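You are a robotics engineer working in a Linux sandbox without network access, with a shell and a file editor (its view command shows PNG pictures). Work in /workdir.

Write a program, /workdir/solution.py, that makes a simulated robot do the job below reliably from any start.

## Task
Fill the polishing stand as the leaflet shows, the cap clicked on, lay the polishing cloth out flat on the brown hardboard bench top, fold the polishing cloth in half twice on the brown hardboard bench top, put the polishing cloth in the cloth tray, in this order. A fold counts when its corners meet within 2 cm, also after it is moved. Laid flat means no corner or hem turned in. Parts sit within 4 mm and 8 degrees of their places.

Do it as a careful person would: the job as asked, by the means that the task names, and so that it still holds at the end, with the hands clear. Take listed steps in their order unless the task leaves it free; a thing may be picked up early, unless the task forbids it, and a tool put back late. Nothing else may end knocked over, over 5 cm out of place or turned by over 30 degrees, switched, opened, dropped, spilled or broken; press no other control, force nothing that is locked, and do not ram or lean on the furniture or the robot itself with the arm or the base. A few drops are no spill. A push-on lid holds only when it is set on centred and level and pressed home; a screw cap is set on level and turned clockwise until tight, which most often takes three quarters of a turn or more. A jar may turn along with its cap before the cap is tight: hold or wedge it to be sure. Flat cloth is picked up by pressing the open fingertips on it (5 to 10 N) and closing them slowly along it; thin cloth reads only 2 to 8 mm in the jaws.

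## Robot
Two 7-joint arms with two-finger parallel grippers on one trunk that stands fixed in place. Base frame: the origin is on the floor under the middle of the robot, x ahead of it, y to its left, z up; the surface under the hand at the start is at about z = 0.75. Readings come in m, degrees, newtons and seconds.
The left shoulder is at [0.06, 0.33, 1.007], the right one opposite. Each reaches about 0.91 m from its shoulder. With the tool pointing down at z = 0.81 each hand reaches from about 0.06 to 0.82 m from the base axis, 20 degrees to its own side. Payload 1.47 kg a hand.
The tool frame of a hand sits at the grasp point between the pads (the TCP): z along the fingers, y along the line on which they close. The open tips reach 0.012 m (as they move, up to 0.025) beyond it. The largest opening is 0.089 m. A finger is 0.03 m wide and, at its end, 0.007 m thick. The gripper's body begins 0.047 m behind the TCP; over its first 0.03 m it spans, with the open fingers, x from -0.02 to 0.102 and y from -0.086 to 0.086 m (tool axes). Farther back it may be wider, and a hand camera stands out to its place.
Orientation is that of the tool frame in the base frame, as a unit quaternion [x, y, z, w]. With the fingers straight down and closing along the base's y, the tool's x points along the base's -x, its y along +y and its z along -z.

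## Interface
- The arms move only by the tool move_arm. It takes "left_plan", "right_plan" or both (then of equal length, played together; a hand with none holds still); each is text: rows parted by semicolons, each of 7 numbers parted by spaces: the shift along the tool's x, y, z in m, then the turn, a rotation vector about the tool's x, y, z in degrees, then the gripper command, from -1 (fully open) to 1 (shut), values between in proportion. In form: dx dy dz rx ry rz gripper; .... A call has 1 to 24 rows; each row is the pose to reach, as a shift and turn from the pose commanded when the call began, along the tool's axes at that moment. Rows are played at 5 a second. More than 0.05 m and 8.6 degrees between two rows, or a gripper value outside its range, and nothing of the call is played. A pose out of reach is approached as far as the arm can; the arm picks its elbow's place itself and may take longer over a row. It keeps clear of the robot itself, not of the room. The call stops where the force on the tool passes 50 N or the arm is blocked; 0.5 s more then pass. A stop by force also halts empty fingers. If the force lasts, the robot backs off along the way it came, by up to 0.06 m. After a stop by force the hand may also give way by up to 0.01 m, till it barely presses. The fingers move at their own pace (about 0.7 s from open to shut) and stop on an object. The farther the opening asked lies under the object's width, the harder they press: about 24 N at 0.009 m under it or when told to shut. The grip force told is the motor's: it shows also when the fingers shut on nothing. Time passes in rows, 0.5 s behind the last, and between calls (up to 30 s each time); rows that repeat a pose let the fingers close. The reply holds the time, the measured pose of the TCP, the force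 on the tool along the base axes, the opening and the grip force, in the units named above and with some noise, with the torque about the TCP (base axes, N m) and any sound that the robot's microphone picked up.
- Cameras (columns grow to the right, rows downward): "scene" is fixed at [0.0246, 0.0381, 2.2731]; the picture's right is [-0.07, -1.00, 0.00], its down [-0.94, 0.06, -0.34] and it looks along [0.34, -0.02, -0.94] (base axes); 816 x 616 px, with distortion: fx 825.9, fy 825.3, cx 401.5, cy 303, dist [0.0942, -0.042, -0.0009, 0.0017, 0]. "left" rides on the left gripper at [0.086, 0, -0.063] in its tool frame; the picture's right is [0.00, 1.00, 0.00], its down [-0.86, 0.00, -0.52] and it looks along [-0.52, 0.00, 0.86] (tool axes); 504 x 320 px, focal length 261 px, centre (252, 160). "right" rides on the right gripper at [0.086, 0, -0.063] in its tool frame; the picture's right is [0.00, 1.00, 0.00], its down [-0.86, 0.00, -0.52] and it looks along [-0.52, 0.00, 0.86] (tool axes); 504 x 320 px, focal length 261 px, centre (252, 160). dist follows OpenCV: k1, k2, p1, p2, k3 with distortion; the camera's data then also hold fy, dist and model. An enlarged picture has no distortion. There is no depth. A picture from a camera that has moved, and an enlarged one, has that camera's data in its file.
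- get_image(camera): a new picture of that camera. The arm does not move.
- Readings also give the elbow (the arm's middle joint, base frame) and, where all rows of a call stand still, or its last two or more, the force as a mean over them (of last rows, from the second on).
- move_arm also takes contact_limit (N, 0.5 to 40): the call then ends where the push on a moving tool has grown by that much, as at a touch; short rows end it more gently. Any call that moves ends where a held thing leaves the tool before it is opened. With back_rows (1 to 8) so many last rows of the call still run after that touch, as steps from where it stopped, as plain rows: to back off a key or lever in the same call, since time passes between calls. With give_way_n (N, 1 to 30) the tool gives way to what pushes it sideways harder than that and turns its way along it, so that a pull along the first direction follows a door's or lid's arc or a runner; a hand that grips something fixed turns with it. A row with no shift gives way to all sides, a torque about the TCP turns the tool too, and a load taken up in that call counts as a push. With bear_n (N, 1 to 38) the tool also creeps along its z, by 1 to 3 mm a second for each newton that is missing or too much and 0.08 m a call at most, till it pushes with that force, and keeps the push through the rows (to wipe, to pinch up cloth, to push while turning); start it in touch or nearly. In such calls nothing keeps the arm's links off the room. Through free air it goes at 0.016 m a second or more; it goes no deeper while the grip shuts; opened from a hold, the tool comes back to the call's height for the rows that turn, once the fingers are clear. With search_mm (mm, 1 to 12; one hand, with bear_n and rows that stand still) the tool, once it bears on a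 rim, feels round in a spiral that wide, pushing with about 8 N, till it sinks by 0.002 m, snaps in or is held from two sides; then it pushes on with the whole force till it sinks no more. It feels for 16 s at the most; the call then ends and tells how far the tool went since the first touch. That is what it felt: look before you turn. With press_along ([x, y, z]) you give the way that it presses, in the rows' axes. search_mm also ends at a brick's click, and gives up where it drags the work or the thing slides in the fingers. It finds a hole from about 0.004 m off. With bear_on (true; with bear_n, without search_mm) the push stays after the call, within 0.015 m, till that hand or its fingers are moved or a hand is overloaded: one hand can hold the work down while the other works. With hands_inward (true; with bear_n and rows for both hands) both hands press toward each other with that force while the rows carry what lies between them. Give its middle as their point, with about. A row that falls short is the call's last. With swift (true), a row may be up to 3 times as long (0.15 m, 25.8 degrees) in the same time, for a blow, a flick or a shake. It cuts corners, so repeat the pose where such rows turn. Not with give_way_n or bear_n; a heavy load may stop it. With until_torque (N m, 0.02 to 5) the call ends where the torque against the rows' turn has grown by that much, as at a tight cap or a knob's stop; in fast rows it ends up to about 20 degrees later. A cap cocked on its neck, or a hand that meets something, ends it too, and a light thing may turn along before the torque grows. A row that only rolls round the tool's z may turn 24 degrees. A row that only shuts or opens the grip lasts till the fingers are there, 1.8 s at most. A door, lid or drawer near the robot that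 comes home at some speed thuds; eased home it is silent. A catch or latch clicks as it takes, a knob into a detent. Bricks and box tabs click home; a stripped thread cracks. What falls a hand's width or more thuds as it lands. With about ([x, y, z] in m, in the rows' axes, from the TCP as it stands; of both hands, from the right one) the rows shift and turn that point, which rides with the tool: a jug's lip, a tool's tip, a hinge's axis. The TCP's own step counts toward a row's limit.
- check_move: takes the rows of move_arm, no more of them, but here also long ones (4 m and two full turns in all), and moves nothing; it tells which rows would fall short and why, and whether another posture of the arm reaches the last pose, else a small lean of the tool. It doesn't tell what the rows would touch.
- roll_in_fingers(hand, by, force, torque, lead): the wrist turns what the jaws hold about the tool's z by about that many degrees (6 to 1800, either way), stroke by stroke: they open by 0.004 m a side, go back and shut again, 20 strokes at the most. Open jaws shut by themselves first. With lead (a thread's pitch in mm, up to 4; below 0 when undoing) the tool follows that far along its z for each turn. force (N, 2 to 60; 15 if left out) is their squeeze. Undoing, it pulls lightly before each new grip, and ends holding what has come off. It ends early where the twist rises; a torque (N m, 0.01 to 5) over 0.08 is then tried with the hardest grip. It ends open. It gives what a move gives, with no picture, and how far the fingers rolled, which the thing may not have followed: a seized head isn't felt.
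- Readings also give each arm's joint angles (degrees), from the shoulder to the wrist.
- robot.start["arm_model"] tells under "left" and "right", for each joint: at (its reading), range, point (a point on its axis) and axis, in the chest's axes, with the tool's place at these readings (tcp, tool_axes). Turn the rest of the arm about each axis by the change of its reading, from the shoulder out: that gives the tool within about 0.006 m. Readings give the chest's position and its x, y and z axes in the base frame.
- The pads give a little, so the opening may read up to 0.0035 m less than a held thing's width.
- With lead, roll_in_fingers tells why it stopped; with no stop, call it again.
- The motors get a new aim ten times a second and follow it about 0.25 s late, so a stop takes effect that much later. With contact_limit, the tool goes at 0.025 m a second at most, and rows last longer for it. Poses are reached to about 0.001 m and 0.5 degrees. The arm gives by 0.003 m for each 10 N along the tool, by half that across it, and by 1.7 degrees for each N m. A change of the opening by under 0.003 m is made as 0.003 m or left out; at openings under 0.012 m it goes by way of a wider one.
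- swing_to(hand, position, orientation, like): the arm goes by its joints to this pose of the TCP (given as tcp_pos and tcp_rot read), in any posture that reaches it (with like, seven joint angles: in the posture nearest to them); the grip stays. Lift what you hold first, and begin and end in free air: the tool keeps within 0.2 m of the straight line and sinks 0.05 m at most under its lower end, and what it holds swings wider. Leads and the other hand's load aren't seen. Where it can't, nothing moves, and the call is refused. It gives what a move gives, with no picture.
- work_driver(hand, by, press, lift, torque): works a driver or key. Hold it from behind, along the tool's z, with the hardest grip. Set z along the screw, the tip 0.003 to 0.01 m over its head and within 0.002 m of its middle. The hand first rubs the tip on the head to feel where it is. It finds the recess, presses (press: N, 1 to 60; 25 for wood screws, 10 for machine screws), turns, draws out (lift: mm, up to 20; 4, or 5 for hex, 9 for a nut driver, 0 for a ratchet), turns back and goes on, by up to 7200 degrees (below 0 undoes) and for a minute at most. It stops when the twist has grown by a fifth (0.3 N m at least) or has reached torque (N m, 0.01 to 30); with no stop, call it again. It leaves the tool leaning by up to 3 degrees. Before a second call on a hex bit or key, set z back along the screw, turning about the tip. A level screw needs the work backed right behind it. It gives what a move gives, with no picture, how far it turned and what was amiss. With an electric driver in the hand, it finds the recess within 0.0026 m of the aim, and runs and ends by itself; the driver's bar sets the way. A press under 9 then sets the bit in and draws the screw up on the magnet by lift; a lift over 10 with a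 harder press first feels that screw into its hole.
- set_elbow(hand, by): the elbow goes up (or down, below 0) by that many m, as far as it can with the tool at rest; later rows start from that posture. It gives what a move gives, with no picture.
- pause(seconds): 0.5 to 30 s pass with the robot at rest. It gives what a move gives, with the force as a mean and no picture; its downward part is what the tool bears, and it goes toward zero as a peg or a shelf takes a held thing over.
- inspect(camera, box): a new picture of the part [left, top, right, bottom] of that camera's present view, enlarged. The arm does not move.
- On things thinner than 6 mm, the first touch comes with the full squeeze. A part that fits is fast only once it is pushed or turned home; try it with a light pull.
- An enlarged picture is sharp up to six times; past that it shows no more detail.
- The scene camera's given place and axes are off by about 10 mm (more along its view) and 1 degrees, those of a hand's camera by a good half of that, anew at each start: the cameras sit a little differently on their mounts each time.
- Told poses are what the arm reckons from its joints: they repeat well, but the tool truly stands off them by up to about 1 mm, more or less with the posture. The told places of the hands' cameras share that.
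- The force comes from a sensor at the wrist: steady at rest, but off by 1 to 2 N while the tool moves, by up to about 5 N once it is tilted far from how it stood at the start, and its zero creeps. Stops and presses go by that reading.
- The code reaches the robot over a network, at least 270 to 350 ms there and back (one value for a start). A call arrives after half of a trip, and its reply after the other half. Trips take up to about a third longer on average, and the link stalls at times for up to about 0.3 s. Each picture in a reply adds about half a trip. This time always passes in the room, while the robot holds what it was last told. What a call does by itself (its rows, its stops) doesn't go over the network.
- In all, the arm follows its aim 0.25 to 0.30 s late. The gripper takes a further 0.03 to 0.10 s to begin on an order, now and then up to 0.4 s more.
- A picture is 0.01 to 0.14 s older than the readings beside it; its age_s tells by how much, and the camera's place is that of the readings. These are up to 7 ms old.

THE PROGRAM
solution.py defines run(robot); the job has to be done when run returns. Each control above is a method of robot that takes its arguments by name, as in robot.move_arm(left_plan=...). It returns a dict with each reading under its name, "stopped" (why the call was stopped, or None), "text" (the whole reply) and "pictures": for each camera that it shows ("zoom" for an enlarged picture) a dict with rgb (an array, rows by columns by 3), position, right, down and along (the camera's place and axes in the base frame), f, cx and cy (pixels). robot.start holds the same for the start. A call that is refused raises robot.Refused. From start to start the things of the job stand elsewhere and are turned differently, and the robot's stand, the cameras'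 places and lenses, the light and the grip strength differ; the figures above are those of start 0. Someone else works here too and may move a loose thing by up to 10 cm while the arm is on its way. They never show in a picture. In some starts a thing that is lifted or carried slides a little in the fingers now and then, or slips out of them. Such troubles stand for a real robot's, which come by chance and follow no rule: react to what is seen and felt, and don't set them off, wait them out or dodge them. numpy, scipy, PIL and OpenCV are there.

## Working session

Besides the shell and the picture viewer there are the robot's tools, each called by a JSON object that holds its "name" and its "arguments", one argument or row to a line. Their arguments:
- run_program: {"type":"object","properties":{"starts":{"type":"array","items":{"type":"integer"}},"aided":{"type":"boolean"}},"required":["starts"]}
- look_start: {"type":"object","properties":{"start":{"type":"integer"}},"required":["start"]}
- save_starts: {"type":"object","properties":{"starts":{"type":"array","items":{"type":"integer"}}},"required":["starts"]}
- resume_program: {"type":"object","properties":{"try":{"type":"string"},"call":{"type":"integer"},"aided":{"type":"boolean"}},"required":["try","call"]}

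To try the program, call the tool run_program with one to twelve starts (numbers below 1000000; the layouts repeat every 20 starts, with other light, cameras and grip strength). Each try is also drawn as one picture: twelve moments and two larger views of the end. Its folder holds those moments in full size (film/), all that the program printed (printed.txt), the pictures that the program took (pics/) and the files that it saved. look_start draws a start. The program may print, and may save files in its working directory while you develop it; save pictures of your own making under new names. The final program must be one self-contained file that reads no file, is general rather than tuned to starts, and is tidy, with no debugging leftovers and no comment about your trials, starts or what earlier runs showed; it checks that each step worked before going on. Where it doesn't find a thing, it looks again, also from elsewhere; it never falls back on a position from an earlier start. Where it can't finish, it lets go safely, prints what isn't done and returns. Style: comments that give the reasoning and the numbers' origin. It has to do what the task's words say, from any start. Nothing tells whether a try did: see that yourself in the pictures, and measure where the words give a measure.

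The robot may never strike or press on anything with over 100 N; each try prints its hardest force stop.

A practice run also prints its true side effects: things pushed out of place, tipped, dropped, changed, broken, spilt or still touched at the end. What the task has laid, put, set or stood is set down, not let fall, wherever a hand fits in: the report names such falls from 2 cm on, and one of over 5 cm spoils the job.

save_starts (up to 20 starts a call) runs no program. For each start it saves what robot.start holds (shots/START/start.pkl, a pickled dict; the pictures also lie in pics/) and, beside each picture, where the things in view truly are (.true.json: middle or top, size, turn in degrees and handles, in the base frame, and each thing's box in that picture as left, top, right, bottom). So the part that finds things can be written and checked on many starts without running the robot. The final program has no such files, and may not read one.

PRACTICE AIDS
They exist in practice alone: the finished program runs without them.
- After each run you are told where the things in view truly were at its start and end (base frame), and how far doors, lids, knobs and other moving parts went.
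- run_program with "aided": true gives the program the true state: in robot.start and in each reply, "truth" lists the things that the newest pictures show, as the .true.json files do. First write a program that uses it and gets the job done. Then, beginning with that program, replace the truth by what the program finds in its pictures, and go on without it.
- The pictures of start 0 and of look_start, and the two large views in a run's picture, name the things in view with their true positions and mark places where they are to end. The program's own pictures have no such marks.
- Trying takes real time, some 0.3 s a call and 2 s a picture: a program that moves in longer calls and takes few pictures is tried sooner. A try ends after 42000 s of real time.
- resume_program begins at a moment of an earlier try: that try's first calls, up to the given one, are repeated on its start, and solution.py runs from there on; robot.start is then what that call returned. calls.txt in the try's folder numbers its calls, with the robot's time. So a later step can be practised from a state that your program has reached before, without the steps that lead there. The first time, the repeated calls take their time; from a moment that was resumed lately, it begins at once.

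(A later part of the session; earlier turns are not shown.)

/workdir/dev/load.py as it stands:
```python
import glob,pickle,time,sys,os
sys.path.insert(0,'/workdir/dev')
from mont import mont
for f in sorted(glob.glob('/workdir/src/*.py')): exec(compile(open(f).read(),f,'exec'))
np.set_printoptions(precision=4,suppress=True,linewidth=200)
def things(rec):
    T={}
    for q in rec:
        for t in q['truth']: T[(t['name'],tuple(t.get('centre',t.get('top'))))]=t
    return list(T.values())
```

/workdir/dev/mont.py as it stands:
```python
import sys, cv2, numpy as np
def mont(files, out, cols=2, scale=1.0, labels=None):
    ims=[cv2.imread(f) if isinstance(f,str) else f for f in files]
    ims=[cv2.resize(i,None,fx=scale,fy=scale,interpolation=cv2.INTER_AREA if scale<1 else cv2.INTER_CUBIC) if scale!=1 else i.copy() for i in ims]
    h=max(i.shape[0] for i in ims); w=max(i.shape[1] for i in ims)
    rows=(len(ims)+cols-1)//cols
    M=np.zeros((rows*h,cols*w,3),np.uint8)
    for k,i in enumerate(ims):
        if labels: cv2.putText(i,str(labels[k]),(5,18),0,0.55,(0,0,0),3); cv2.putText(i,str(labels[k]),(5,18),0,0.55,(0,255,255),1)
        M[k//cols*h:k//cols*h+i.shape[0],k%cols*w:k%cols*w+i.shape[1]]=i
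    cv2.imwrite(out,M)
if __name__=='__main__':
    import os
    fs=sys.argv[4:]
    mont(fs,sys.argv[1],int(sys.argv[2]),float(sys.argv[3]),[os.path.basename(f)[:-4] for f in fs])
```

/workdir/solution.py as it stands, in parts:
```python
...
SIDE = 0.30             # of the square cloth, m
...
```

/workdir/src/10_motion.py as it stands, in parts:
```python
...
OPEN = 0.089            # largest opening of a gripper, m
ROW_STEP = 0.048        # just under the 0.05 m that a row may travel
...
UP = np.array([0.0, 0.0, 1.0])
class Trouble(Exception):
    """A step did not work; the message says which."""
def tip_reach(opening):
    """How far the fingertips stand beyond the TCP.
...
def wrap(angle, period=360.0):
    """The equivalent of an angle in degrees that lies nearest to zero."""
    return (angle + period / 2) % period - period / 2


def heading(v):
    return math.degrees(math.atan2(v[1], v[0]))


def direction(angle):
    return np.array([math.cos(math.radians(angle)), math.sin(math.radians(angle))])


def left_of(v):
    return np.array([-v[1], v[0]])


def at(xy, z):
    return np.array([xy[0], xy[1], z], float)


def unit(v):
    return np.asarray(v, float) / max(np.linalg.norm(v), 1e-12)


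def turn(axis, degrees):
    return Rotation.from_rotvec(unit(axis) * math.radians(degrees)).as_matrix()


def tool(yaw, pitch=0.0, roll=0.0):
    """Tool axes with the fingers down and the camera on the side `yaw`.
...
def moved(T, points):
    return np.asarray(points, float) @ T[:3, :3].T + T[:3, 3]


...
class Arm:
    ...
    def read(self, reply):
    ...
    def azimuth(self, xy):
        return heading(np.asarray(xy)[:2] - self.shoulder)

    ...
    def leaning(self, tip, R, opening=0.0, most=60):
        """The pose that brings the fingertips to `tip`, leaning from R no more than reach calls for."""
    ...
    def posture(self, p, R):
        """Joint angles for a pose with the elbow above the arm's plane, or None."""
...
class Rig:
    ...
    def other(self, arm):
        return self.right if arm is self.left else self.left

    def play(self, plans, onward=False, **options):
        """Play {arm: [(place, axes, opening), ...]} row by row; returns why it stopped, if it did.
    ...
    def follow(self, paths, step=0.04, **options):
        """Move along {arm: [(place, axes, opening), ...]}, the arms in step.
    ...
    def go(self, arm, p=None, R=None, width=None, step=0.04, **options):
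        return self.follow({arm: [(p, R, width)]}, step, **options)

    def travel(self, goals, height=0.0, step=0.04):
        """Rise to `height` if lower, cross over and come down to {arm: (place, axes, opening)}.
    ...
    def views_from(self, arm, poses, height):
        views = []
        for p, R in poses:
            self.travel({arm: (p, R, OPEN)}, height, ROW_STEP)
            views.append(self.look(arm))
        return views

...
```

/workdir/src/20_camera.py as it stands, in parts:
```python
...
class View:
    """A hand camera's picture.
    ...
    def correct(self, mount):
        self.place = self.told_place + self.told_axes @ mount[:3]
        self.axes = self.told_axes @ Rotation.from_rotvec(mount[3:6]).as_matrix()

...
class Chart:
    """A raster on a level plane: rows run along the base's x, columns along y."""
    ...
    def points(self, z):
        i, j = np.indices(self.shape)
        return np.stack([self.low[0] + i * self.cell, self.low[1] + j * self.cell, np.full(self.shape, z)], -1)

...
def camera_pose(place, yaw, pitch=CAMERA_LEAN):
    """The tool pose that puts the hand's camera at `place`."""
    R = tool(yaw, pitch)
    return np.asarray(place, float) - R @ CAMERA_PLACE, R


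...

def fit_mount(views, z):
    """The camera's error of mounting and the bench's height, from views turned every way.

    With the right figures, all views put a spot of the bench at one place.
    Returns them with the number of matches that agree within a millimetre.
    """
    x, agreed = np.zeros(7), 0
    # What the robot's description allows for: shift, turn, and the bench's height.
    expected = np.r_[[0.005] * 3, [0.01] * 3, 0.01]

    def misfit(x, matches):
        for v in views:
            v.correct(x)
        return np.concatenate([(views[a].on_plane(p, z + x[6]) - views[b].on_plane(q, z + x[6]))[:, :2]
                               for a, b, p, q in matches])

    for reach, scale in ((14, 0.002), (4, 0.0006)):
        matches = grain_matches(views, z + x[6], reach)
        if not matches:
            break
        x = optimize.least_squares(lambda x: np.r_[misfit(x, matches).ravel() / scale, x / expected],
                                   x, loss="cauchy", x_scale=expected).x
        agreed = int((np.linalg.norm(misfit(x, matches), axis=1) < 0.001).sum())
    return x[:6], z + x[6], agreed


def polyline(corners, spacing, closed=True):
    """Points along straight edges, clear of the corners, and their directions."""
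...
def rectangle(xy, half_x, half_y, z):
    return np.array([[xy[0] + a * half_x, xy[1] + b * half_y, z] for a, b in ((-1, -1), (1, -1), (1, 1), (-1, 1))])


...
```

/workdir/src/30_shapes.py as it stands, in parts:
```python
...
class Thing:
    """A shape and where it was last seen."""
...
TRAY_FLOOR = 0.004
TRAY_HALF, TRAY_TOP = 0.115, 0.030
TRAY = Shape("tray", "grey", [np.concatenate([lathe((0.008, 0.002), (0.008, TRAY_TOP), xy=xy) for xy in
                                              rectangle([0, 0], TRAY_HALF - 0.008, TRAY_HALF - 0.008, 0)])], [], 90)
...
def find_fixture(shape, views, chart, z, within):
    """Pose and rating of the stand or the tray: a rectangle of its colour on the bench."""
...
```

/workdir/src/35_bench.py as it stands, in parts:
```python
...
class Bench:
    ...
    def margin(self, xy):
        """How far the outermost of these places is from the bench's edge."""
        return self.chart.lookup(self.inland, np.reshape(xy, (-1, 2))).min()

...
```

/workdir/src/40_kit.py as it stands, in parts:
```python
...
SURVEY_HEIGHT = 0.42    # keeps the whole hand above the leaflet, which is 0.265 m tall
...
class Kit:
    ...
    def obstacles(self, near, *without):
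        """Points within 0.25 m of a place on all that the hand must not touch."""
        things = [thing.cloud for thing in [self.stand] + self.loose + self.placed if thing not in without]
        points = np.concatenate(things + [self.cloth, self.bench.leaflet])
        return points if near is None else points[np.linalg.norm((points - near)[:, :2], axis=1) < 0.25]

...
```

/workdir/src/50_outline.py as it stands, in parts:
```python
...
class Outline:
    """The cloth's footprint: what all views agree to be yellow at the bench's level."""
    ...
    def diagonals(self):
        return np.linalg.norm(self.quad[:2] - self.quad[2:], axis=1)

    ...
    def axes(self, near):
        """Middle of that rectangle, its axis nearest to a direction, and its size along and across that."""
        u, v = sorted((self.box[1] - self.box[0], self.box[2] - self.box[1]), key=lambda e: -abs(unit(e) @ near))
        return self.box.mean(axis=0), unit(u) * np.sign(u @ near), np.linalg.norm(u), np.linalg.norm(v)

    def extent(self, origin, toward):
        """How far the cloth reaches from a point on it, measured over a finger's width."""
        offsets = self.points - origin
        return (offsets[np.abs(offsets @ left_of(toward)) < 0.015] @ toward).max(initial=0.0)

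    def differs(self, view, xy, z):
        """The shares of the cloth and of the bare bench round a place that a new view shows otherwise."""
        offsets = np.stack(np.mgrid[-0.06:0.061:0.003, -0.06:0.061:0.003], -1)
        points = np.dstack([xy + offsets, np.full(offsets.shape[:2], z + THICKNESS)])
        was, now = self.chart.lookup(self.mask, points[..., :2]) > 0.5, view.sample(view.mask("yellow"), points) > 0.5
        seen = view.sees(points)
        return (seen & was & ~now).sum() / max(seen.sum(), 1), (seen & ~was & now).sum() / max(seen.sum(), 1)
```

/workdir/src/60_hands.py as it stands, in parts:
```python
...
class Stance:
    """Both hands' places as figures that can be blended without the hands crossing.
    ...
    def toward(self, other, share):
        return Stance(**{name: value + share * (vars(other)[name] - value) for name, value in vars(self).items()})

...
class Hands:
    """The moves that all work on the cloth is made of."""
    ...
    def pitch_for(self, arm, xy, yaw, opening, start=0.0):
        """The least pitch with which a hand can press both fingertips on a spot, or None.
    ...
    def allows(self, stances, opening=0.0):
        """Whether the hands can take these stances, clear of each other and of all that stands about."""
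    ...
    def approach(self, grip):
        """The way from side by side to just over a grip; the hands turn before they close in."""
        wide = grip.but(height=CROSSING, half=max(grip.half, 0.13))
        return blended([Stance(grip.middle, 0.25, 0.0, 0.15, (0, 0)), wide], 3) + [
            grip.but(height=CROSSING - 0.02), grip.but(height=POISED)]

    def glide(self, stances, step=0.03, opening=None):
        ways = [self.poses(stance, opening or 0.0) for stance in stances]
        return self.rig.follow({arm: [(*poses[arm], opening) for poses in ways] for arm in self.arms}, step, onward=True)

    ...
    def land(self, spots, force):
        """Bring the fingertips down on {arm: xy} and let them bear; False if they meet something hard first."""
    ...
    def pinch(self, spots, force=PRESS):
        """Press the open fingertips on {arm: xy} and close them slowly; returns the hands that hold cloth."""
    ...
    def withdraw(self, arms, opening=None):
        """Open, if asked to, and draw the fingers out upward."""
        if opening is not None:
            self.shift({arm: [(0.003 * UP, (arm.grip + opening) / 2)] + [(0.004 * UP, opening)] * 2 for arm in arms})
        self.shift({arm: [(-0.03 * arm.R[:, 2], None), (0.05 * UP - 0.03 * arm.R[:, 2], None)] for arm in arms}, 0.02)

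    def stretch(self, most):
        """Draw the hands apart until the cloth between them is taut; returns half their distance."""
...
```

View /tmp/m.png

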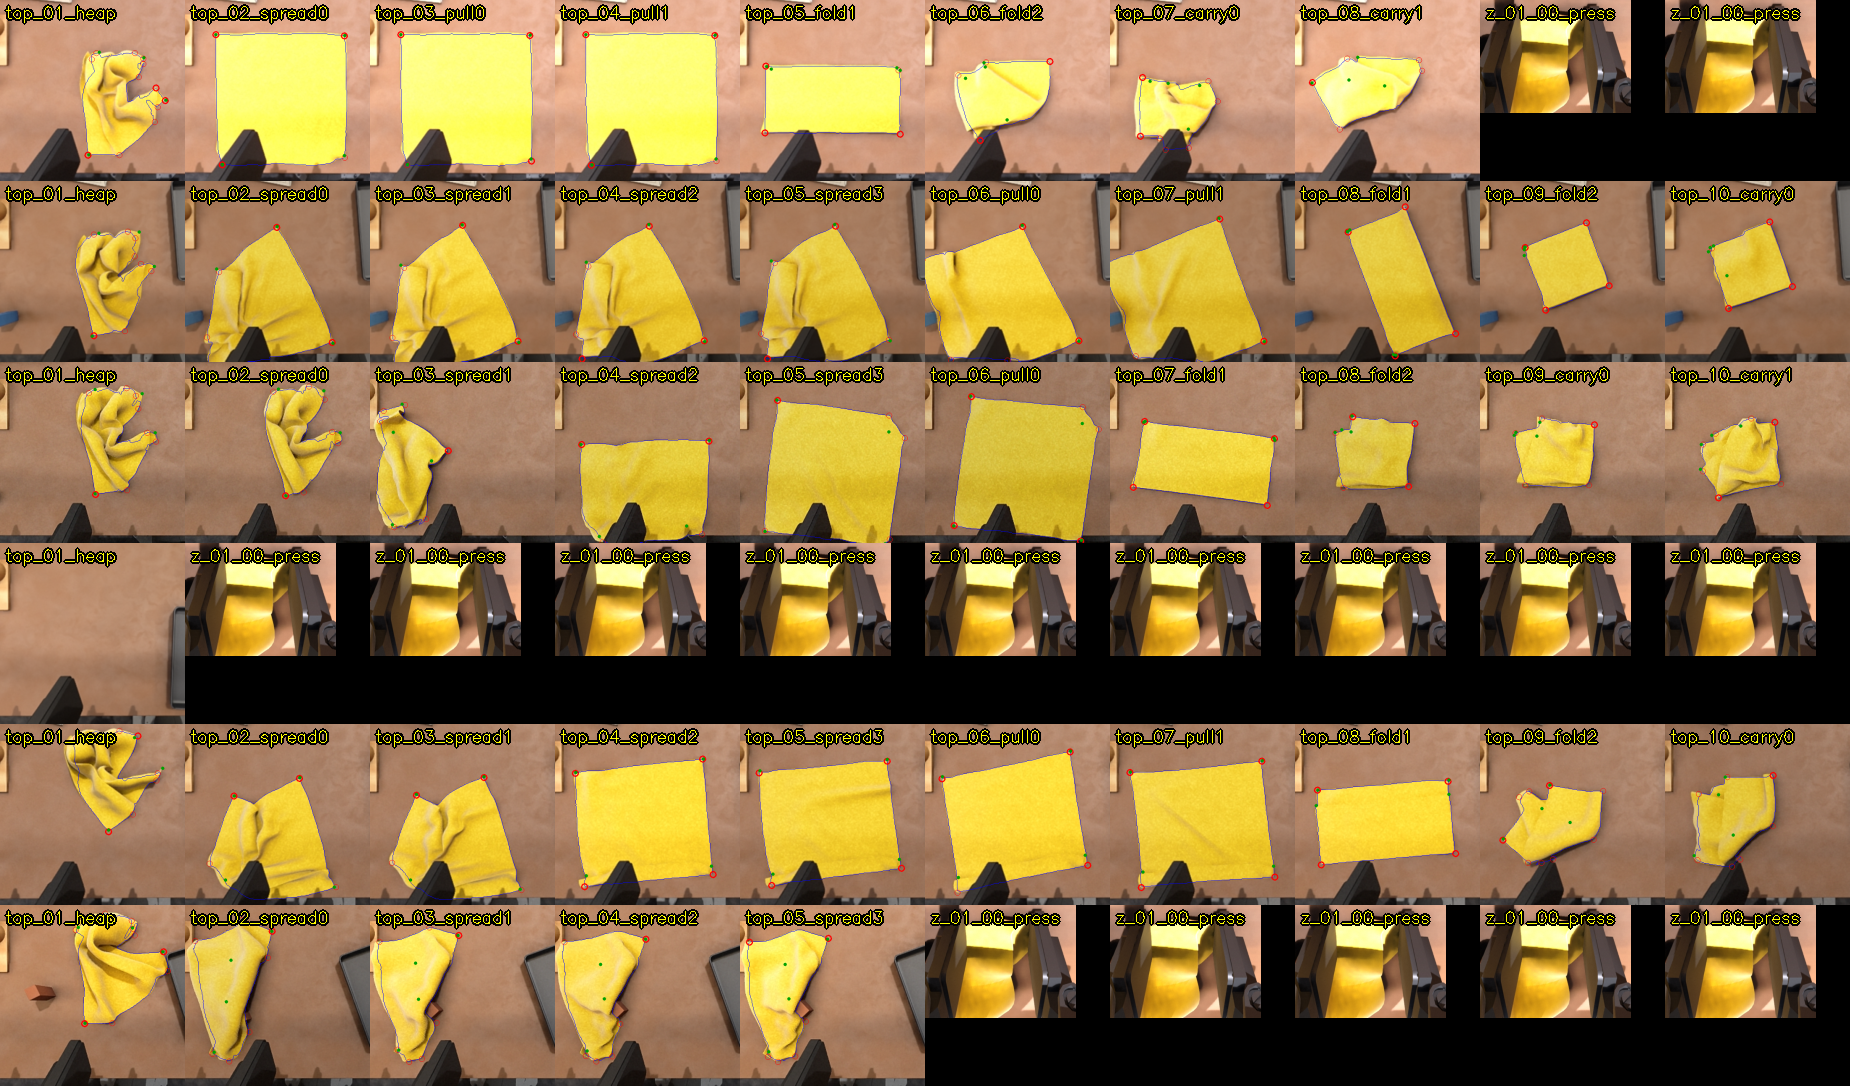

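```bash
cd /workdir && cat > src/70_cloth.py <<'E'
# ----------------------------------------------------------------------------
# Spreading, folding and stowing the cloth
# ----------------------------------------------------------------------------

# Camera x, y from the stand's, yaw and pitch for looking over the right arm's side.
TRAY_SURVEY = [(0.42, -0.35, 60, 25), (0.50, -0.45, 95, 10), (0.56, -0.45, 15, 38), (0.47, -0.60, 0, 27),
               (0.54, -0.75, -25, 38), (0.50, -0.75, -70, 10)]
X, Y = np.eye(2)
CORNER_OPENING, CORNER_INSET = 0.055, 0.040
# Fingertips behind their last place and over the bench while they lay hanging cloth down. Its
# low edge touches first and is dragged for some centimetres, which draws the sheet straight.
LAY_OPEN = [(0.345, 0.275), (0.28, 0.24), (0.16, 0.145), (0.04, 0.045), (0.0, 0.022)]
LAY_FOLDED = [(0.23, 0.165), (0.23, 0.145), (0.15, 0.11), (0.03, 0.035), (0.0, 0.016)]
HANG = 0.33


class Cloth:
    """The work on the cloth."""

    def __init__(self, rig, bench, stand, standing):
        self.rig, self.bench, self.z = rig, bench, bench.z
        self.left, self.right = rig.arms
        self.hands = Hands(rig, bench)
        self.stand, self.standing = stand, standing
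        self.tray = self.site = None
        self.spoiled = []                  # places where a pinch has failed or has just let go

    # Looking

    def begin(self):
        """Calibrate the right camera, find the tray and choose where to work."""
        self.park(self.left)
        for turned in (0, 15, -15):
            views = self.rig.views_from(self.right, [
                camera_pose([x, self.stand.T[1, 3] + y, self.z + SURVEY_HEIGHT - 0.04 * (k % 2)], yaw + turned, pitch)
                for k, (x, y, yaw, pitch) in enumerate(TRAY_SURVEY)], self.z + 0.25)
            mount, _, agreed = fit_mount(views, self.z, 0.0003)
            log("right mount", mount, agreed)  #D
            if agreed >= 30:
                self.right.mount = mount
            for view in views:
                view.correct(self.right.mount)
            self.bench.add(views)
            if self.find_tray(views):
                return self.choose_site()
        raise Trouble("the tray was not found")

    def park(self, arm):
        side = 1 if arm is self.left else -1
        self.rig.travel({arm: (at(arm.shoulder + [0.32, 0.12 * side], self.z + 0.33), tool(0), OPEN)},
                        self.z + 0.33, ROW_STEP)

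    def find_tray(self, views):
        beside = self.bench.chart.points(0)[..., 1] < self.stand.T[1, 3] - 0.3
        T, rating = find_fixture(TRAY, views, self.bench.chart, self.z, self.bench.top * beside)
        log("tray", T[:2, 3], heading(T[:, 0]), rating)  #D
        if rating > 0.25:
            self.tray = Thing(TRAY, T)
            walls = [polyline(rectangle([0, 0], half, half, z), 0.004)[0]
                     for half in (TRAY_HALF, TRAY_HALF - 0.004) for z in np.linspace(0.002, TRAY_TOP, 6)]
            self.hands.obstacles = np.concatenate([self.standing, moved(T, np.concatenate(walls))])
        return rating > 0.25

    def choose_site(self):
        """The middle of the square in which the flat cloth has the most room and is best within reach."""
        low = self.hands.obstacles[self.hands.obstacles[:, 2] < self.z + 0.035][:, :2]
        tree = spatial.cKDTree(low)

        def merit(xy):
            corners = rectangle(xy, SIDE / 2, SIDE / 2, 0)[:, :2]
            reach = [np.linalg.norm(corner - arm.shoulder) for corner, arm in
                     zip(corners, (self.right, self.right, self.left, self.left))]
            room = [tree.query(points)[0].min() for points in
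                    (np.linspace(corners[k], corners[k - 1], 30) for k in range(4))]
            # The front edge and the stand (on the left) need the widest berth.
            margins = np.array([self.bench.margin(corners) - 0.015, room[1], room[2] + 0.015, room[3] - 0.015,
                                min(reach) - 0.19, 0.77 - max(reach)])
            return -np.exp(-margins / 0.015).sum()

        middle = self.stand.T[:2, 3] + [-0.09, -0.335]
        self.site = max((middle + offset for offset in itertools.product(np.arange(-0.05, 0.06, 0.01),
                                                                         np.arange(-0.06, 0.06, 0.005))), key=merit)
        log("site", self.site, self.site - middle, merit(self.site))  #D

    def look(self):
        """The cloth's outline from both hands' cameras; they move if it is not all in view."""
        centre = self.site
        for aside in (None, (0, 0), (0, -0.15), (0, 0.15), (0.1, 0), (0, 0)):
            self.rig.travel({arm: (*camera_pose(at(centre + side * 0.14 * Y, self.z + 0.45), 0, 24), OPEN)
                             for arm, side in ((self.left, 1), (self.right, -1))}, self.z + CROSSING + 0.03, ROW_STEP)
            outline = Outline([self.rig.look(arm) for arm in self.rig.arms],
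                              Chart(centre - 0.42, centre + 0.42, 0.001), self.z)
            found = outline.area > 0.08 * SIDE ** 2
            if found and (outline.whole or aside is not None):
                return outline
            centre = np.clip(outline.middle, self.site - 0.15, self.site + 0.15) if found else self.site + (aside or 0)
        raise Trouble("the cloth was not found")

    def in_place(self, outline, spots):
        """Whether the cloth still lies under the hands as it was seen; someone may have moved it."""
        arm = max(spots, key=lambda arm: arm is self.right)
        lost, gained = outline.differs(self.rig.look(arm), spots[arm], self.z)
        log("   differs %.2f %.2f" % (lost, gained))  #D
        return lost < 0.15

    def grip(self, outline, stance, opening, force=PRESS):
        """Go over a stance and pinch there; returns the hands that hold cloth."""
        spots = dict(zip(self.rig.arms, stance.spots))
        stop = self.hands.glide(self.hands.approach(stance), 0.04, opening)
        if stop or not self.in_place(outline, spots):
            log("   no grip", stop)  #D
            return []
        return self.hands.pinch(spots, force)

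    # Laying it out flat

    def is_flat(self, outline):
        """A corner or hem turned in shortens a side or a diagonal; a fold takes area."""
        return (outline.whole and outline.area > 0.965 * SIDE ** 2 and outline.waviness < 0.007
                and np.abs(outline.sides - SIDE).max() < 0.01
                and np.abs(outline.diagonals - math.sqrt(2) * SIDE).max() < 0.012)

    def doubt(self, corner):
        return corner.flaw + 3.0 * sum(np.linalg.norm(corner.xy - xy) < 0.05 for xy in self.spoiled)

    def pairs(self, outline):
        """Pairs of corners, anticlockwise, the likeliest ends of one hem first."""
        pairs = []
        for a, b in itertools.permutations(outline.corners, 2):
            chord, way = b.xy - a.xy, (b.way - a.way) % outline.length
            if 0.08 < np.linalg.norm(chord) < SIDE + 0.013 and way < 0.42:
                between = [c.flaw for c in outline.corners if 0.03 < (c.way - a.way) % outline.length < way - 0.03]
                cost = (self.doubt(a) + self.doubt(b) + 1.5 * (2 - (a.after - b.before) @ unit(chord))
                        + 2 * max(0.0, 2.5 - min(between, default=9)) + 20 * max(0.0, way - SIDE - 0.02))
                pairs.append((cost, a, b))
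        return sorted(pairs, key=lambda pair: pair[0])

    def spread_plans(self, outline):
        """Ways to take two corners and lay the cloth down by them, with their costs.

        The fingers close along a corner's diagonal, and the hands turn with the cloth so
        that the same face stays up: a corner that is rolled over ends up turned in.
        """
        for cost, a, b in self.pairs(outline)[:8]:
            for sense in (1, -1):
                corners = (a, b)[::sense]
                for deeper, turns in itertools.product((0.0, 0.02), itertools.product((0, 25, -25), repeat=2)):
                    spots = [corner.xy + (CORNER_INSET + deeper) * corner.inward for corner in corners]
                    grip = Stance.on(*spots, (0, 0))
                    if abs(grip.angle) > 110:
                        continue
                    for sides in itertools.product((90, -90), repeat=2):
                        ends = np.array([wrap(90 - 90 * sense - 45 * sense * hand + side + turned)
                                         for hand, side, turned in zip((1, -1), sides, turns)])
                        inward = [heading(corner.inward) + side + turned for corner, side, turned in zip(corners, sides, turns)]
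                        yaws = ends + grip.angle + wrap(inward - ends - grip.angle)
                        twist = sum(abs(yaw - arm.azimuth(xy)) for arm, xy, yaw in zip(self.rig.arms, spots, yaws))
                        yield (cost + abs(grip.angle) / 120 + np.abs(turns).sum() / 30 + 75 * deeper + twist / 600,
                               grip.but(yaws=yaws), ends, sense)

    def spread(self, outline):
        """Lift the cloth by two corners and lay it down by dragging; False if no two can be taken."""
        hands = self.hands
        for cost, grip, ends, sense in sorted(self.spread_plans(outline), key=lambda plan: plan[0])[:600]:
            pitches = [hands.pitch_for(arm, xy, yaw, CORNER_OPENING)
                       for arm, xy, yaw in zip(self.rig.arms, grip.spots, grip.yaws)]
            if None in pitches:
                continue
            grip = grip.but(pitches=pitches)
            last = Stance(self.site - sense * (SIDE / 2 - 0.028) * X, LAY_OPEN[-1][1], 0.0, 0.128, ends)
            # Laying away from the robot, the low edge must still come down on the bench.
            start = next(far for far in np.arange(LAY_OPEN[0][0], 0, -0.005)
                         if self.bench.margin(last.middle + sense * far * X) > 0.015)
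            hang = last.but(middle=last.middle + sense * start * X, height=HANG, half=grip.half)
            lift = [grip.but(height=0.03), grip.but(height=0.08)] + [
                grip.toward(hang, share).but(height=min(HANG, 0.08 + 0.4 * share)) for share in np.arange(1, 7) / 6]
            if hands.allows(hands.approach(grip) + [grip], CORNER_OPENING) and hands.allows(lift + [last]):
                break
        else:
            return False
        log("  spread cost %.1f sense %d angle %.0f" % (cost, sense, grip.angle), grip.yaws, ends, grip.pitches, *grip.spots)  #D
        if not self.take_corners(outline, grip):
            return True
        stop = hands.glide(lift)
        half = hands.stretch(0.29)
        stop = stop or hands.glide([last.but(middle=last.middle + sense * min(far, start) * X, height=height, half=half)
                                    for far, height in LAY_OPEN])
        log("   laid", stop, self.left.width, self.right.width)  #D
        self.spoiled = [arm.tip[:2] for arm in self.rig.arms]
        self.release_corners({arm: unit(arm.R[:2, 1] * np.sign(arm.R[:2, 1] @ (side * Y - sense * X)))
                              for arm, side in ((self.left, 1), (self.right, -1))})
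        return True

    def take_corners(self, outline, grip):
        """Pinch with both hands; an empty one tries once more, wider and further in."""
        hands, spots = self.hands, dict(zip(self.rig.arms, grip.spots))
        holding = self.grip(outline, grip, CORNER_OPENING)
        if len(holding) == 1:
            arm = self.rig.other(holding[0])
            inward = arm.R[:2, 1] * np.sign(arm.R[:2, 1] @ (outline.middle - spots[arm]))
            hands.shift({arm: [(0.03 * UP, 0.02), (at(0.012 * inward, 0.03), 0.075)]})
            holding += hands.pinch({arm: spots[arm] + 0.012 * inward})
        if len(holding) < 2:
            self.spoiled += [spots[arm] for arm in spots if arm not in holding]
            hands.withdraw(self.rig.arms, max(0.04, self.left.grip, self.right.grip))
        return len(holding) == 2

    def release_corners(self, outward):
        """Let go, and comb the pinched pleat out with the inner finger."""
        hands = self.hands
        moves = {}
        for arm, out in outward.items():
            low = self.z + 0.005 - arm.tip[2]
            far = self.sweep_room(arm, out, 0.035)
            moves[arm] = [(at(out * 0.015, 0), 0.03), (at(out * 0.015, low), None), (at(out * (0.015 + far), low), None)]
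        hands.shift(moves, 0.01)
        hands.withdraw(list(outward))

    def sweep_room(self, arm, out, opening):
        """How far a low hand can go on outward, up to 0.045 m."""
        p = arm.p + UP * (self.z + 0.005 - arm.tip[2])
        return next((far for far in np.arange(0.045, 0, -0.005)
                     if self.hands.room(p + at(out * (0.015 + far), 0), arm.R, opening) > 0.004
                     and arm.posture(p + at(out * (0.015 + far), 0), arm.R) is not None), 0.0)

    def gather(self, outline):
        """Lift the cloth by one corner and trail it over the bench, which shakes out folds and bares others."""
        hands = self.hands
        options = []
        for corner, arm, side, deeper in itertools.product(outline.corners, self.rig.arms, (90, -90, 45, -45), (0, 0.03)):
            xy, yaw = corner.xy + (CORNER_INSET + deeper) * corner.inward, heading(corner.inward) + side
            yaw = arm.azimuth(xy) + wrap(yaw - arm.azimuth(xy))
            options.append((self.doubt(corner) + (abs(side) < 90) + 75 * deeper + abs(yaw - arm.azimuth(xy)) / 300
                            + 2 * np.linalg.norm(xy - arm.shoulder), arm, xy, yaw))
        options += [(99, arm, outline.middle, yaw) for arm in self.rig.arms for yaw in (0, 45, -45, 90, -90)]
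        for _, arm, xy, yaw in sorted(options, key=lambda option: option[0]):
            pitch = hands.pitch_for(arm, xy, yaw, 0.065)
            if pitch is not None:
                break
        else:
            raise Trouble("the cloth is out of reach")
        log("  gather", arm.name, xy, yaw, pitch)  #D
        self.park(self.rig.other(arm))
        self.rig.travel({arm: (*arm.leaning(at(xy, self.z + POISED), tool(yaw, pitch), 0.065), 0.065)},
                        self.z + CROSSING + 0.02)
        self.spoiled.append(xy)
        if hands.pinch({arm: xy}):
            end = self.site - 0.13 * X
            way = [(xy, 0.1), ((xy + self.site) / 2, 0.3), (self.site + 0.1 * X, 0.44), (self.site + 0.12 * X, 0.33),
                   (self.site, 0.15), (end + 0.02 * X, 0.04), (end, 0.02)]
            self.rig.follow({arm: [(*arm.leaning(at(place, self.z + height), tool(yaw * max(0, 1 - k / 2))), None)
                                   for k, (place, height) in enumerate(way)]}, 0.03, onward=True)
            self.spoiled = [end]
        hands.withdraw([arm], 0.05)

    def smooth(self, outline):
        """Press the two corners of the shorter diagonal down and slide them to where a flat square has them."""
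        quad, middle = outline.quad, outline.quad.mean(axis=0)
        spin = heading(sum(turn(UP, -90 * k)[:2, :2] @ (corner - middle) for k, corner in enumerate(quad)))
        goals = np.array([middle + (SIDE / math.sqrt(2) + 0.004) * direction(spin + 90 * k) for k in range(4)])
        first = int(outline.diagonals.argmin())
        ends = sorted((first, first + 2), key=lambda k: -quad[k][1])
        spots = [quad[k] + 0.03 * unit(middle - quad[k]) for k in ends]
        shifts = [goals[k] - quad[k] for k in ends]
        for yaws in itertools.product((0, 45, -45, 90, -90), repeat=2):
            pitches = [self.hands.pitch_for(arm, xy + shift, yaw, 0.02)
                       for arm, xy, shift, yaw in zip(self.rig.arms, spots, shifts, yaws)]
            if None not in pitches:
                stance = Stance.on(*spots, yaws, pitches)
                if self.hands.allows(self.hands.approach(stance) + [stance]):
                    break
        else:
            return False
        log("  smooth", *[(1000 * shift).round() for shift in shifts])  #D
        if not self.hands.glide(self.hands.approach(stance), 0.04, 0.0) and self.hands.land(dict(zip(self.rig.arms, spots)), 4):
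            self.hands.shift({arm: [(at(shift, 0), None)] for arm, shift in zip(self.rig.arms, shifts)}, 0.006, bear_n=4)
        self.hands.withdraw(self.rig.arms)
        return True

    def only_wrinkled(self, outline):
        """Whether all four corners lie bare, so that pulling is all that is left to do."""
        true = [corner for corner in outline.corners if corner.flaw < 1.8
                and np.linalg.norm(outline.quad - corner.xy, axis=1).min() < 0.003]
        return len(true) == 4 and outline.area > 0.85 * SIDE ** 2

    def flatten(self):
        """Spread the cloth until it lies flat; returns its outline."""
        areas, pulls = [], 0
        for _ in range(20):
            outline = self.look()
            if self.is_flat(outline):
                return outline
            if pulls < 2 and self.only_wrinkled(outline) and self.smooth(outline):
                pulls += 1
                continue
            areas.append(outline.area / SIDE ** 2)
            stuck = len(areas) > 3 and max(areas[-3:]) < min(0.85, areas[-4] + 0.05)
            if stuck or not self.spread(outline):
                self.gather(outline)
                areas = []
            pulls = 0
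        raise Trouble("the cloth does not lie flat")

    # Folding

    def fold(self, outline, toward, end, inset, opening, force, layers):
        """Pinch both ends of the middle line, lift so that the halves hang, and lay them down toward a side.

        `end` is where the middle of the crease is to lie. Returns False if the cloth was not lifted.
        """
        hands = self.hands
        middle, along, length, _ = outline.axes(left_of(toward))
        ends = [middle + sense * along * (outline.extent(middle, sense * along) - inset) for sense in (1, -1)]
        options = []
        for spots, sides in itertools.product((ends, ends[::-1]), itertools.product((0, 180), repeat=2)):
            grip = Stance.on(*spots, (0, 0))
            angle = 90 * round(grip.angle / 90)
            if abs(angle) < 135:
                yaws = np.array([wrap(angle + 90 + side) for side in sides]) + grip.angle - angle
                twist = sum(abs(yaw - arm.azimuth(xy)) for arm, xy, yaw in zip(self.rig.arms, spots, yaws))
                options.append((twist + 20 * (angle > 0), grip.but(yaws=yaws), angle))
        for _, grip, angle in sorted(options, key=lambda option: option[0]):
            # Hands that stand close together lean apart.
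            pitches = [hands.pitch_for(arm, xy, yaw, opening, -8.0 * (grip.half < 0.1))
                       for arm, xy, yaw in zip(self.rig.arms, grip.spots, grip.yaws)]
            if None in pitches:
                continue
            grip = grip.but(pitches=pitches)
            last = grip.but(middle=end, angle=angle, yaws=grip.yaws + angle - grip.angle)
            lay = [last.but(middle=end - far * toward, height=height) for far, height in LAY_FOLDED]
            if hands.allows(hands.approach(grip) + [grip], opening) and hands.allows(lay):
                break
        else:
            log("  no way to fold")  #D
            return None
        log("  fold angle %.0f" % grip.angle, grip.yaws, grip.pitches, *grip.spots)  #D
        holding = self.grip(outline, grip, opening, force)
        if len(holding) < 2 or min(arm.width for arm in holding) < layers:
            self.unpinch(opening)
            return False
        hands.glide([grip.but(height=0.03), grip.but(height=0.17)], 0.015)
        half = hands.stretch(2 * grip.half + 0.012)
        stop = hands.glide([stance.but(half=half) for stance in lay], 0.018)
        log("   laid", stop, self.left.width, self.right.width)  #D
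        self.release_crease(toward)
        return True

    def unpinch(self, opening):
        """Undo a pinch: open again while pressing, which draws the pleat out."""
        if min(arm.tip[2] for arm in self.rig.arms) < self.z + 0.015:
            self.rig.play({arm: [(arm.p, arm.R, w) for w in np.linspace(arm.grip, opening, 7)[1:]]
                           for arm in self.rig.arms}, onward=True, bear_n=PRESS)
        self.hands.withdraw(self.rig.arms)

    def release_crease(self, toward):
        """Open with the inner fingers at rest, and let them push the crease over as they leave."""
        self.hands.shift({arm: [(at(0.015 * toward, 0.002), 0.03), (at(0.03 * toward, 0.004), None),
                                (at(0.06 * toward, 0.004), None)] for arm in self.rig.arms}, 0.01)
        self.hands.withdraw(self.rig.arms)

    def fold_once(self, outline):
        return self.fold(outline, -Y, self.site - 0.085 * Y, 0.02, 0.05, PRESS, ONE_LAYER)

    def fold_again(self, outline):
        return self.fold(outline, -X, self.site - 0.02 * X, 0.018, 0.06, PRESS, 0.0042)

    # Stowing

    def stow(self, outline, side):
        """Scoop up the folded cloth at a closed side and trail it over the wall into the tray."""
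        rig, arm = self.rig, self.right
        self.park(self.left)
        middle, out, _, _ = outline.axes(side)
        edge = middle + out * outline.extent(middle, out)
        way = self.trail(edge - 0.012 * out, heading(out))
        spin = min((90, -90), key=lambda spin: max(abs(wrap(yaw + spin - arm.azimuth(xy))) for xy, yaw, _ in way))

        def pose(xy, yaw, height, opening, lean=25):
            """The tool's pose with the inner edge of its lower fingertip at a place."""
            R = turn(at(direction(yaw + 90), 0), lean) @ tool(yaw + spin)
            lower = R[:, 1] * np.sign(R[:2, 1] @ direction(yaw))
            tip = at(xy, self.z + height + 0.007 * math.sin(math.radians(lean)))
            return tip - lower * opening / 2 - tip_reach(opening) * R[:, 2], R, opening

        yaw, before, under = heading(out), edge + 0.008 * out, edge - 0.012 * out
        rig.travel({arm: pose(before, yaw, 0.06, 0.05)}, self.z + CROSSING, ROW_STEP)
        if not self.in_place(outline, {arm: edge}):
            return False
        rig.go(arm, *pose(before, yaw, 0.008, 0.05), step=0.01)
        rig.go(arm, *pose(before, yaw, -0.004, 0.05), step=0.002, contact_limit=2)
        height = arm.p[2] - pose(before, yaw, 0, 0.05)[0][2] + 0.0006
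        rig.follow({arm: [pose(before, yaw, height, 0.05), pose(under, yaw, height, 0.05)]}, 0.008, onward=True)
        rig.play({arm: [pose(under, yaw, height, opening) for opening in np.linspace(0.05, 0.01, 7)[1:]]
                  + [(*pose(under, yaw, height, 0.008)[:2], 0.0)] * 2}, onward=True)
        log("  scoop h %.1f w %.1f" % (1000 * height, 1000 * arm.width))  #D
        if arm.width > 0.0045:
            stop = rig.follow({arm: [(*pose(xy, yaw, height, 0.006)[:2], 0.0) for xy, yaw, height in way]}, 0.012, onward=True)
            log("  trailed", stop, arm.width)  #D
        out = direction(heading(-arm.R[:, 2]))
        self.hands.shift({arm: [(at(0.008 * out, 0), 0.022)] * 2}, 0.005)
        self.hands.withdraw([arm])
        return True

    def trail(self, start, yaw):
        """Places, headings and heights for fingertips that tow the cloth into the tray, as a car tows a trailer."""
        centre = self.tray.T[:2, 3]
        axis = max((direction(heading(self.tray.T[:, 0]) + 90 * k) for k in range(4)),
                   key=lambda axis: axis @ (centre - start))
        goal = centre + 0.058 * axis
        gate = centre - min(0.16, 0.7 * (centre - start) @ axis) * axis
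        share = np.linspace(0, 1, 200)[:, None]
        handles = [start, start + 0.05 * direction(yaw), gate, gate, goal]
        path = sum(math.comb(4, k) * share ** k * (1 - share) ** (4 - k) * handle for k, handle in enumerate(handles))
        axle, way, gone = start - 0.11 * direction(yaw), [], 0.0
        for before, xy in zip(path, path[1:]):
            axle, gone = xy + 0.11 * unit(axle - xy), gone + np.linalg.norm(xy - before)
            left = np.linalg.norm(goal - xy)
            way.append((xy, heading(xy - axle), min(0.075, 0.004 + 1.2 * gone, TRAY_FLOOR + 0.006 + 0.6 * left)))
        return way[3::8] + way[-1:]
E
python3 - <<'E'
import re
p='/workdir/src/20_camera.py'; s=open(p).read()
s=s.replace('def fit_mount(views, z):','def fit_mount(views, z, doubt=0.01):')
s=s.replace('''    Returns them with the number of matches that agree within a millimetre.
''','''    Returns them with the number of matches that agree within a millimetre.
    `doubt` is by how much the given height may be off.
''')
s=s.replace('''    # What the robot's description allows for: shift, turn, and the bench's height.
    expected = np.r_[[0.005] * 3, [0.01] * 3, 0.01]''','''    # The shift and the turn are what the robot's description allows for.
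    expected = np.r_[[0.005] * 3, [0.01] * 3, doubt]''')
open(p,'w').write(s)
E
cat > dev/t_pairs.py <<'E'
exec(open('/workdir/dev/load.py').read())
log=print
class C(Cloth):
    def __init__(s): s.spoiled=[]
c=C(); rows=[]
for d in sorted(glob.glob('/workdir/runs/010_*')):
    rec=pickle.load(open(d+'/rec.pkl','rb'))
    for i,q in enumerate(rec):
        if 'tag' not in q: continue
        V=[View(x['pic'],x['mount'],x['w'],x['bench']) for x in rec[i-1:i+1]]
        t=[t for x in rec[i-1:i+1] for t in x['truth'] if t['name']=='polishing cloth']
        if not t or q['tag'][:4] in('fold','carr'): continue
        o=Outline(V,Chart(q['site']-0.4,q['site']+0.4,0.001),0.7502); K=np.array(t[0]['own_corners'])[:,:2]
        out=[]
        for cost,a,b in c.pairs(o)[:3]:
            da,db=[np.linalg.norm(K-k.xy,axis=1) for k in(a,b)]
            out.append('%.1f:%d/%d%s'%(cost,da.min()*1000,db.min()*1000,'A' if (da.argmin()-db.argmin())%2 else 'x'))
        print(d[-7:],q['tag'],'%.2f'%t[0]['lies_open'],'area %.2f'%(o.area/SIDE**2),'flat',c.is_flat(o),'wr',c.only_wrinkled(o),*out)
E
python3 dev/t_pairs.py
```

```text
_start1 heap 0.36 area 0.33 flat False wr False 3.6:4/93A 4.2:1/4A 4.9:15/1A
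_start1 spread0 0.81 area 0.81 flat False wr False 2.1:1/32A 3.7:46/1A 4.5:32/10A
_start1 spread1 0.82 area 0.82 flat False wr False 2.3:3/33A 3.8:46/3A 4.1:33/9A
_start1 spread2 0.83 area 0.82 flat False wr False 2.5:3/33A 4.0:33/10A 4.0:48/3A
_start1 spread3 0.82 area 0.82 flat False wr False 2.4:2/34A 4.0:46/2A 4.2:34/5A
_start1 pull0 0.84 area 0.82 flat False wr False 3.2:56/4A 3.5:4/45A 4.6:57/4A
_start1 pull1 0.81 area 0.82 flat False wr False 3.5:4/60A 3.7:59/6A 4.0:6/39A
start10 heap 0.36 area 0.32 flat False wr False 3.7:8/0A 4.2:0/80x 5.0:20/8A
start10 spread0 0.35 area 0.32 flat False wr False 3.9:2/86x 4.1:2/69A 4.6:10/2A
start10 spread1 0.56 area 0.56 flat False wr False 5.3:117/95A 5.3:4/13A 5.6:95/4x
start11 heap 0.30 area 0.28 flat False wr False 4.4:25/3A 4.4:9/25A 5.7:3/17A
start11 spread0 0.60 area 0.60 flat False wr False 2.4:2/0A 2.8:4/2A 3.8:0/54A
start11 spread1 0.62 area 0.63 flat False wr False 2.6:1/2A 3.2:3/1A 3.5:2/60A
start11 spread2 0.87 area 0.87 flat False wr True 2.1:20/1A 2.4:1/1A 2.6:25/20A
start11 spread3 0.85 area 0.85 flat False wr False 2.1:3/4A 2.2:21/3A 2.5:4/26A
start11 pull0 0.87 area 0.87 flat False wr False 2.1:24/1A 2.2:1/4A 3.0:35/24A
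start11 pull1 0.88 area 0.87 flat False wr True 1.9:25/1A 2.4:36/25A 2.5:1/1A
start12 heap 0.33 area 0.30 flat False wr False 5.0:13/6A 5.4:51/13A 5.6:2/51A
start12 spread0 0.54 area 0.52 flat False wr False 2.6:6/2A 2.9:116/6A 3.9:2/7A
start12 spread1 0.56 area 0.54 flat False wr False 2.3:4/7A 2.3:4/4A 2.8:119/4A
start12 spread2 0.56 area 0.54 flat False wr False 2.5:3/3A 2.6:118/3A 2.9:3/7A
start12 spread3 0.58 area 0.57 flat False wr False 2.5:2/7A 2.5:5/2A 4.4:7/52A
_start2 heap 0.34 area 0.32 flat False wr False 3.0:1/2A 3.5:1/58A 4.5:73/2A
_start2 spread0 0.96 area 0.97 flat False wr False 1.8:0/1A 2.0:1/0A 3.4:1/5A
_start2 pull0 0.97 area 0.98 flat False wr False 2.0:1/0A 2.3:0/2A 3.2:5/1A
_start2 pull1 0.97 area 0.99 flat False wr True 2.0:0/2A 2.2:2/0A 3.2:2/5A
_start4 heap 0.38 area 0.35 flat False wr False 5.0:8/7A 5.2:8/111A 5.7:111/7x
_start4 spread0 0.41 area 0.38 flat False wr False 2.9:86/1A 4.2:1/72x 4.5:82/86x
_start4 spread1 0.87 area 0.88 flat False wr False 2.2:1/0A 2.6:0/94A 3.0:8/1A
_start4 spread2 0.88 area 0.89 flat False wr False 1.8:6/0A 2.3:0/1A 3.0:1/86A
_start4 spread3 0.88 area 0.90 flat False wr False 1.6:1/1A 2.8:7/1A 3.3:1/79A
_start4 pull0 0.85 area 0.82 flat False wr False 2.3:2/1A 3.0:1/75A 3.3:9/2A
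_start4 pull1 0.28 area 0.00 flat False wr False
_start5 heap 0.38 area 0.37 flat False wr False 3.4:8/0A 3.8:0/47A 4.2:0/2A
_start5 spread0 0.40 area 0.37 flat False wr False 4.3:90/1A 4.5:96/5A 4.6:1/96A
_start5 spread1 0.39 area 0.38 flat False wr False 2.9:2/99A 4.3:58/2x 4.4:99/37A
_start5 spread2 0.39 area 0.39 flat False wr False 2.8:1/100A 3.2:61/1x 4.7:100/11A
_start5 spread3 0.39 area 0.38 flat False wr False 2.9:2/100A 3.7:64/2x 4.4:100/11A
_start6 heap 0.34 area 0.30 flat False wr False 5.5:27/3x 5.5:12/3A 5.7:3/12A
_start6 spread0 0.67 area 0.66 flat False wr False 2.0:3/1A 3.2:6/3A 3.7:1/9A
_start6 spread1 0.72 area 0.70 flat False wr False 2.6:3/0A 4.5:0/9A 4.6:0/3A
_start6 spread2 0.73 area 0.69 flat False wr False 1.9:2/3A 2.7:10/2A 4.7:3/69x
_start6 spread3 0.74 area 0.70 flat False wr False 3.0:4/4A 3.5:11/4A 4.1:4/9A
_start6 pull0 0.87 area 0.83 flat False wr False 1.5:1/3A 1.9:3/5A 3.8:5/19A
_start6 pull1 0.92 area 0.89 flat False wr False 2.4:1/2A 2.6:2/7A 4.1:7/27A
_start7 heap 0.32 area 0.29 flat False wr False 4.3:17/1A 5.2:1/20A 6.4:1/18A
_start7 spread0 0.31 area 0.28 flat False wr False 4.2:13/1A 5.7:20/13A 5.9:37/1x
_start7 spread1 0.34 area 0.32 flat False wr False 4.3:46/41x 5.0:80/46A 5.0:46/7A
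_start7 spread2 0.69 area 0.71 flat False wr False 2.1:1/2A 2.7:41/1A 4.6:2/15A
_start7 spread3 0.97 area 0.97 flat False wr False 3.2:1/1A 3.8:39/1A 4.5:40/1A
_start7 pull0 0.98 area 0.99 flat False wr False 2.4:2/1A 2.8:1/2A 3.4:39/2A
_start8 heap 0.41 area 0.15 flat False wr False 2.7:49/38x 5.2:38/83A 6.0:83/25A
_start9 heap 0.38 area 0.35 flat False wr False 3.0:6/1A 3.7:97/1x 3.8:6/97A
_start9 spread0 0.42 area 0.38 flat False wr False 4.2:8/1A 4.3:1/4x 4.4:4/8A
_start9 spread1 0.51 area 0.47 flat False wr False 3.7:29/9A 3.8:3/109A 3.8:19/9A
_start9 spread2 0.53 area 0.48 flat False wr False 4.2:3/102A 4.4:24/5A 5.3:2/24A
_start9 spread3 0.82 area 0.76 flat False wr False 2.2:5/13A 3.2:91/5A 3.4:73/91x
_start9 pull0 0.75 area 0.67 flat False wr False 2.5:4/11A 2.6:87/4A 2.8:22/87A
_start9 pull1 0.66 area 0.59 flat False wr False 2.6:4/8A 3.3:8/37A 3.6:84/4A
```

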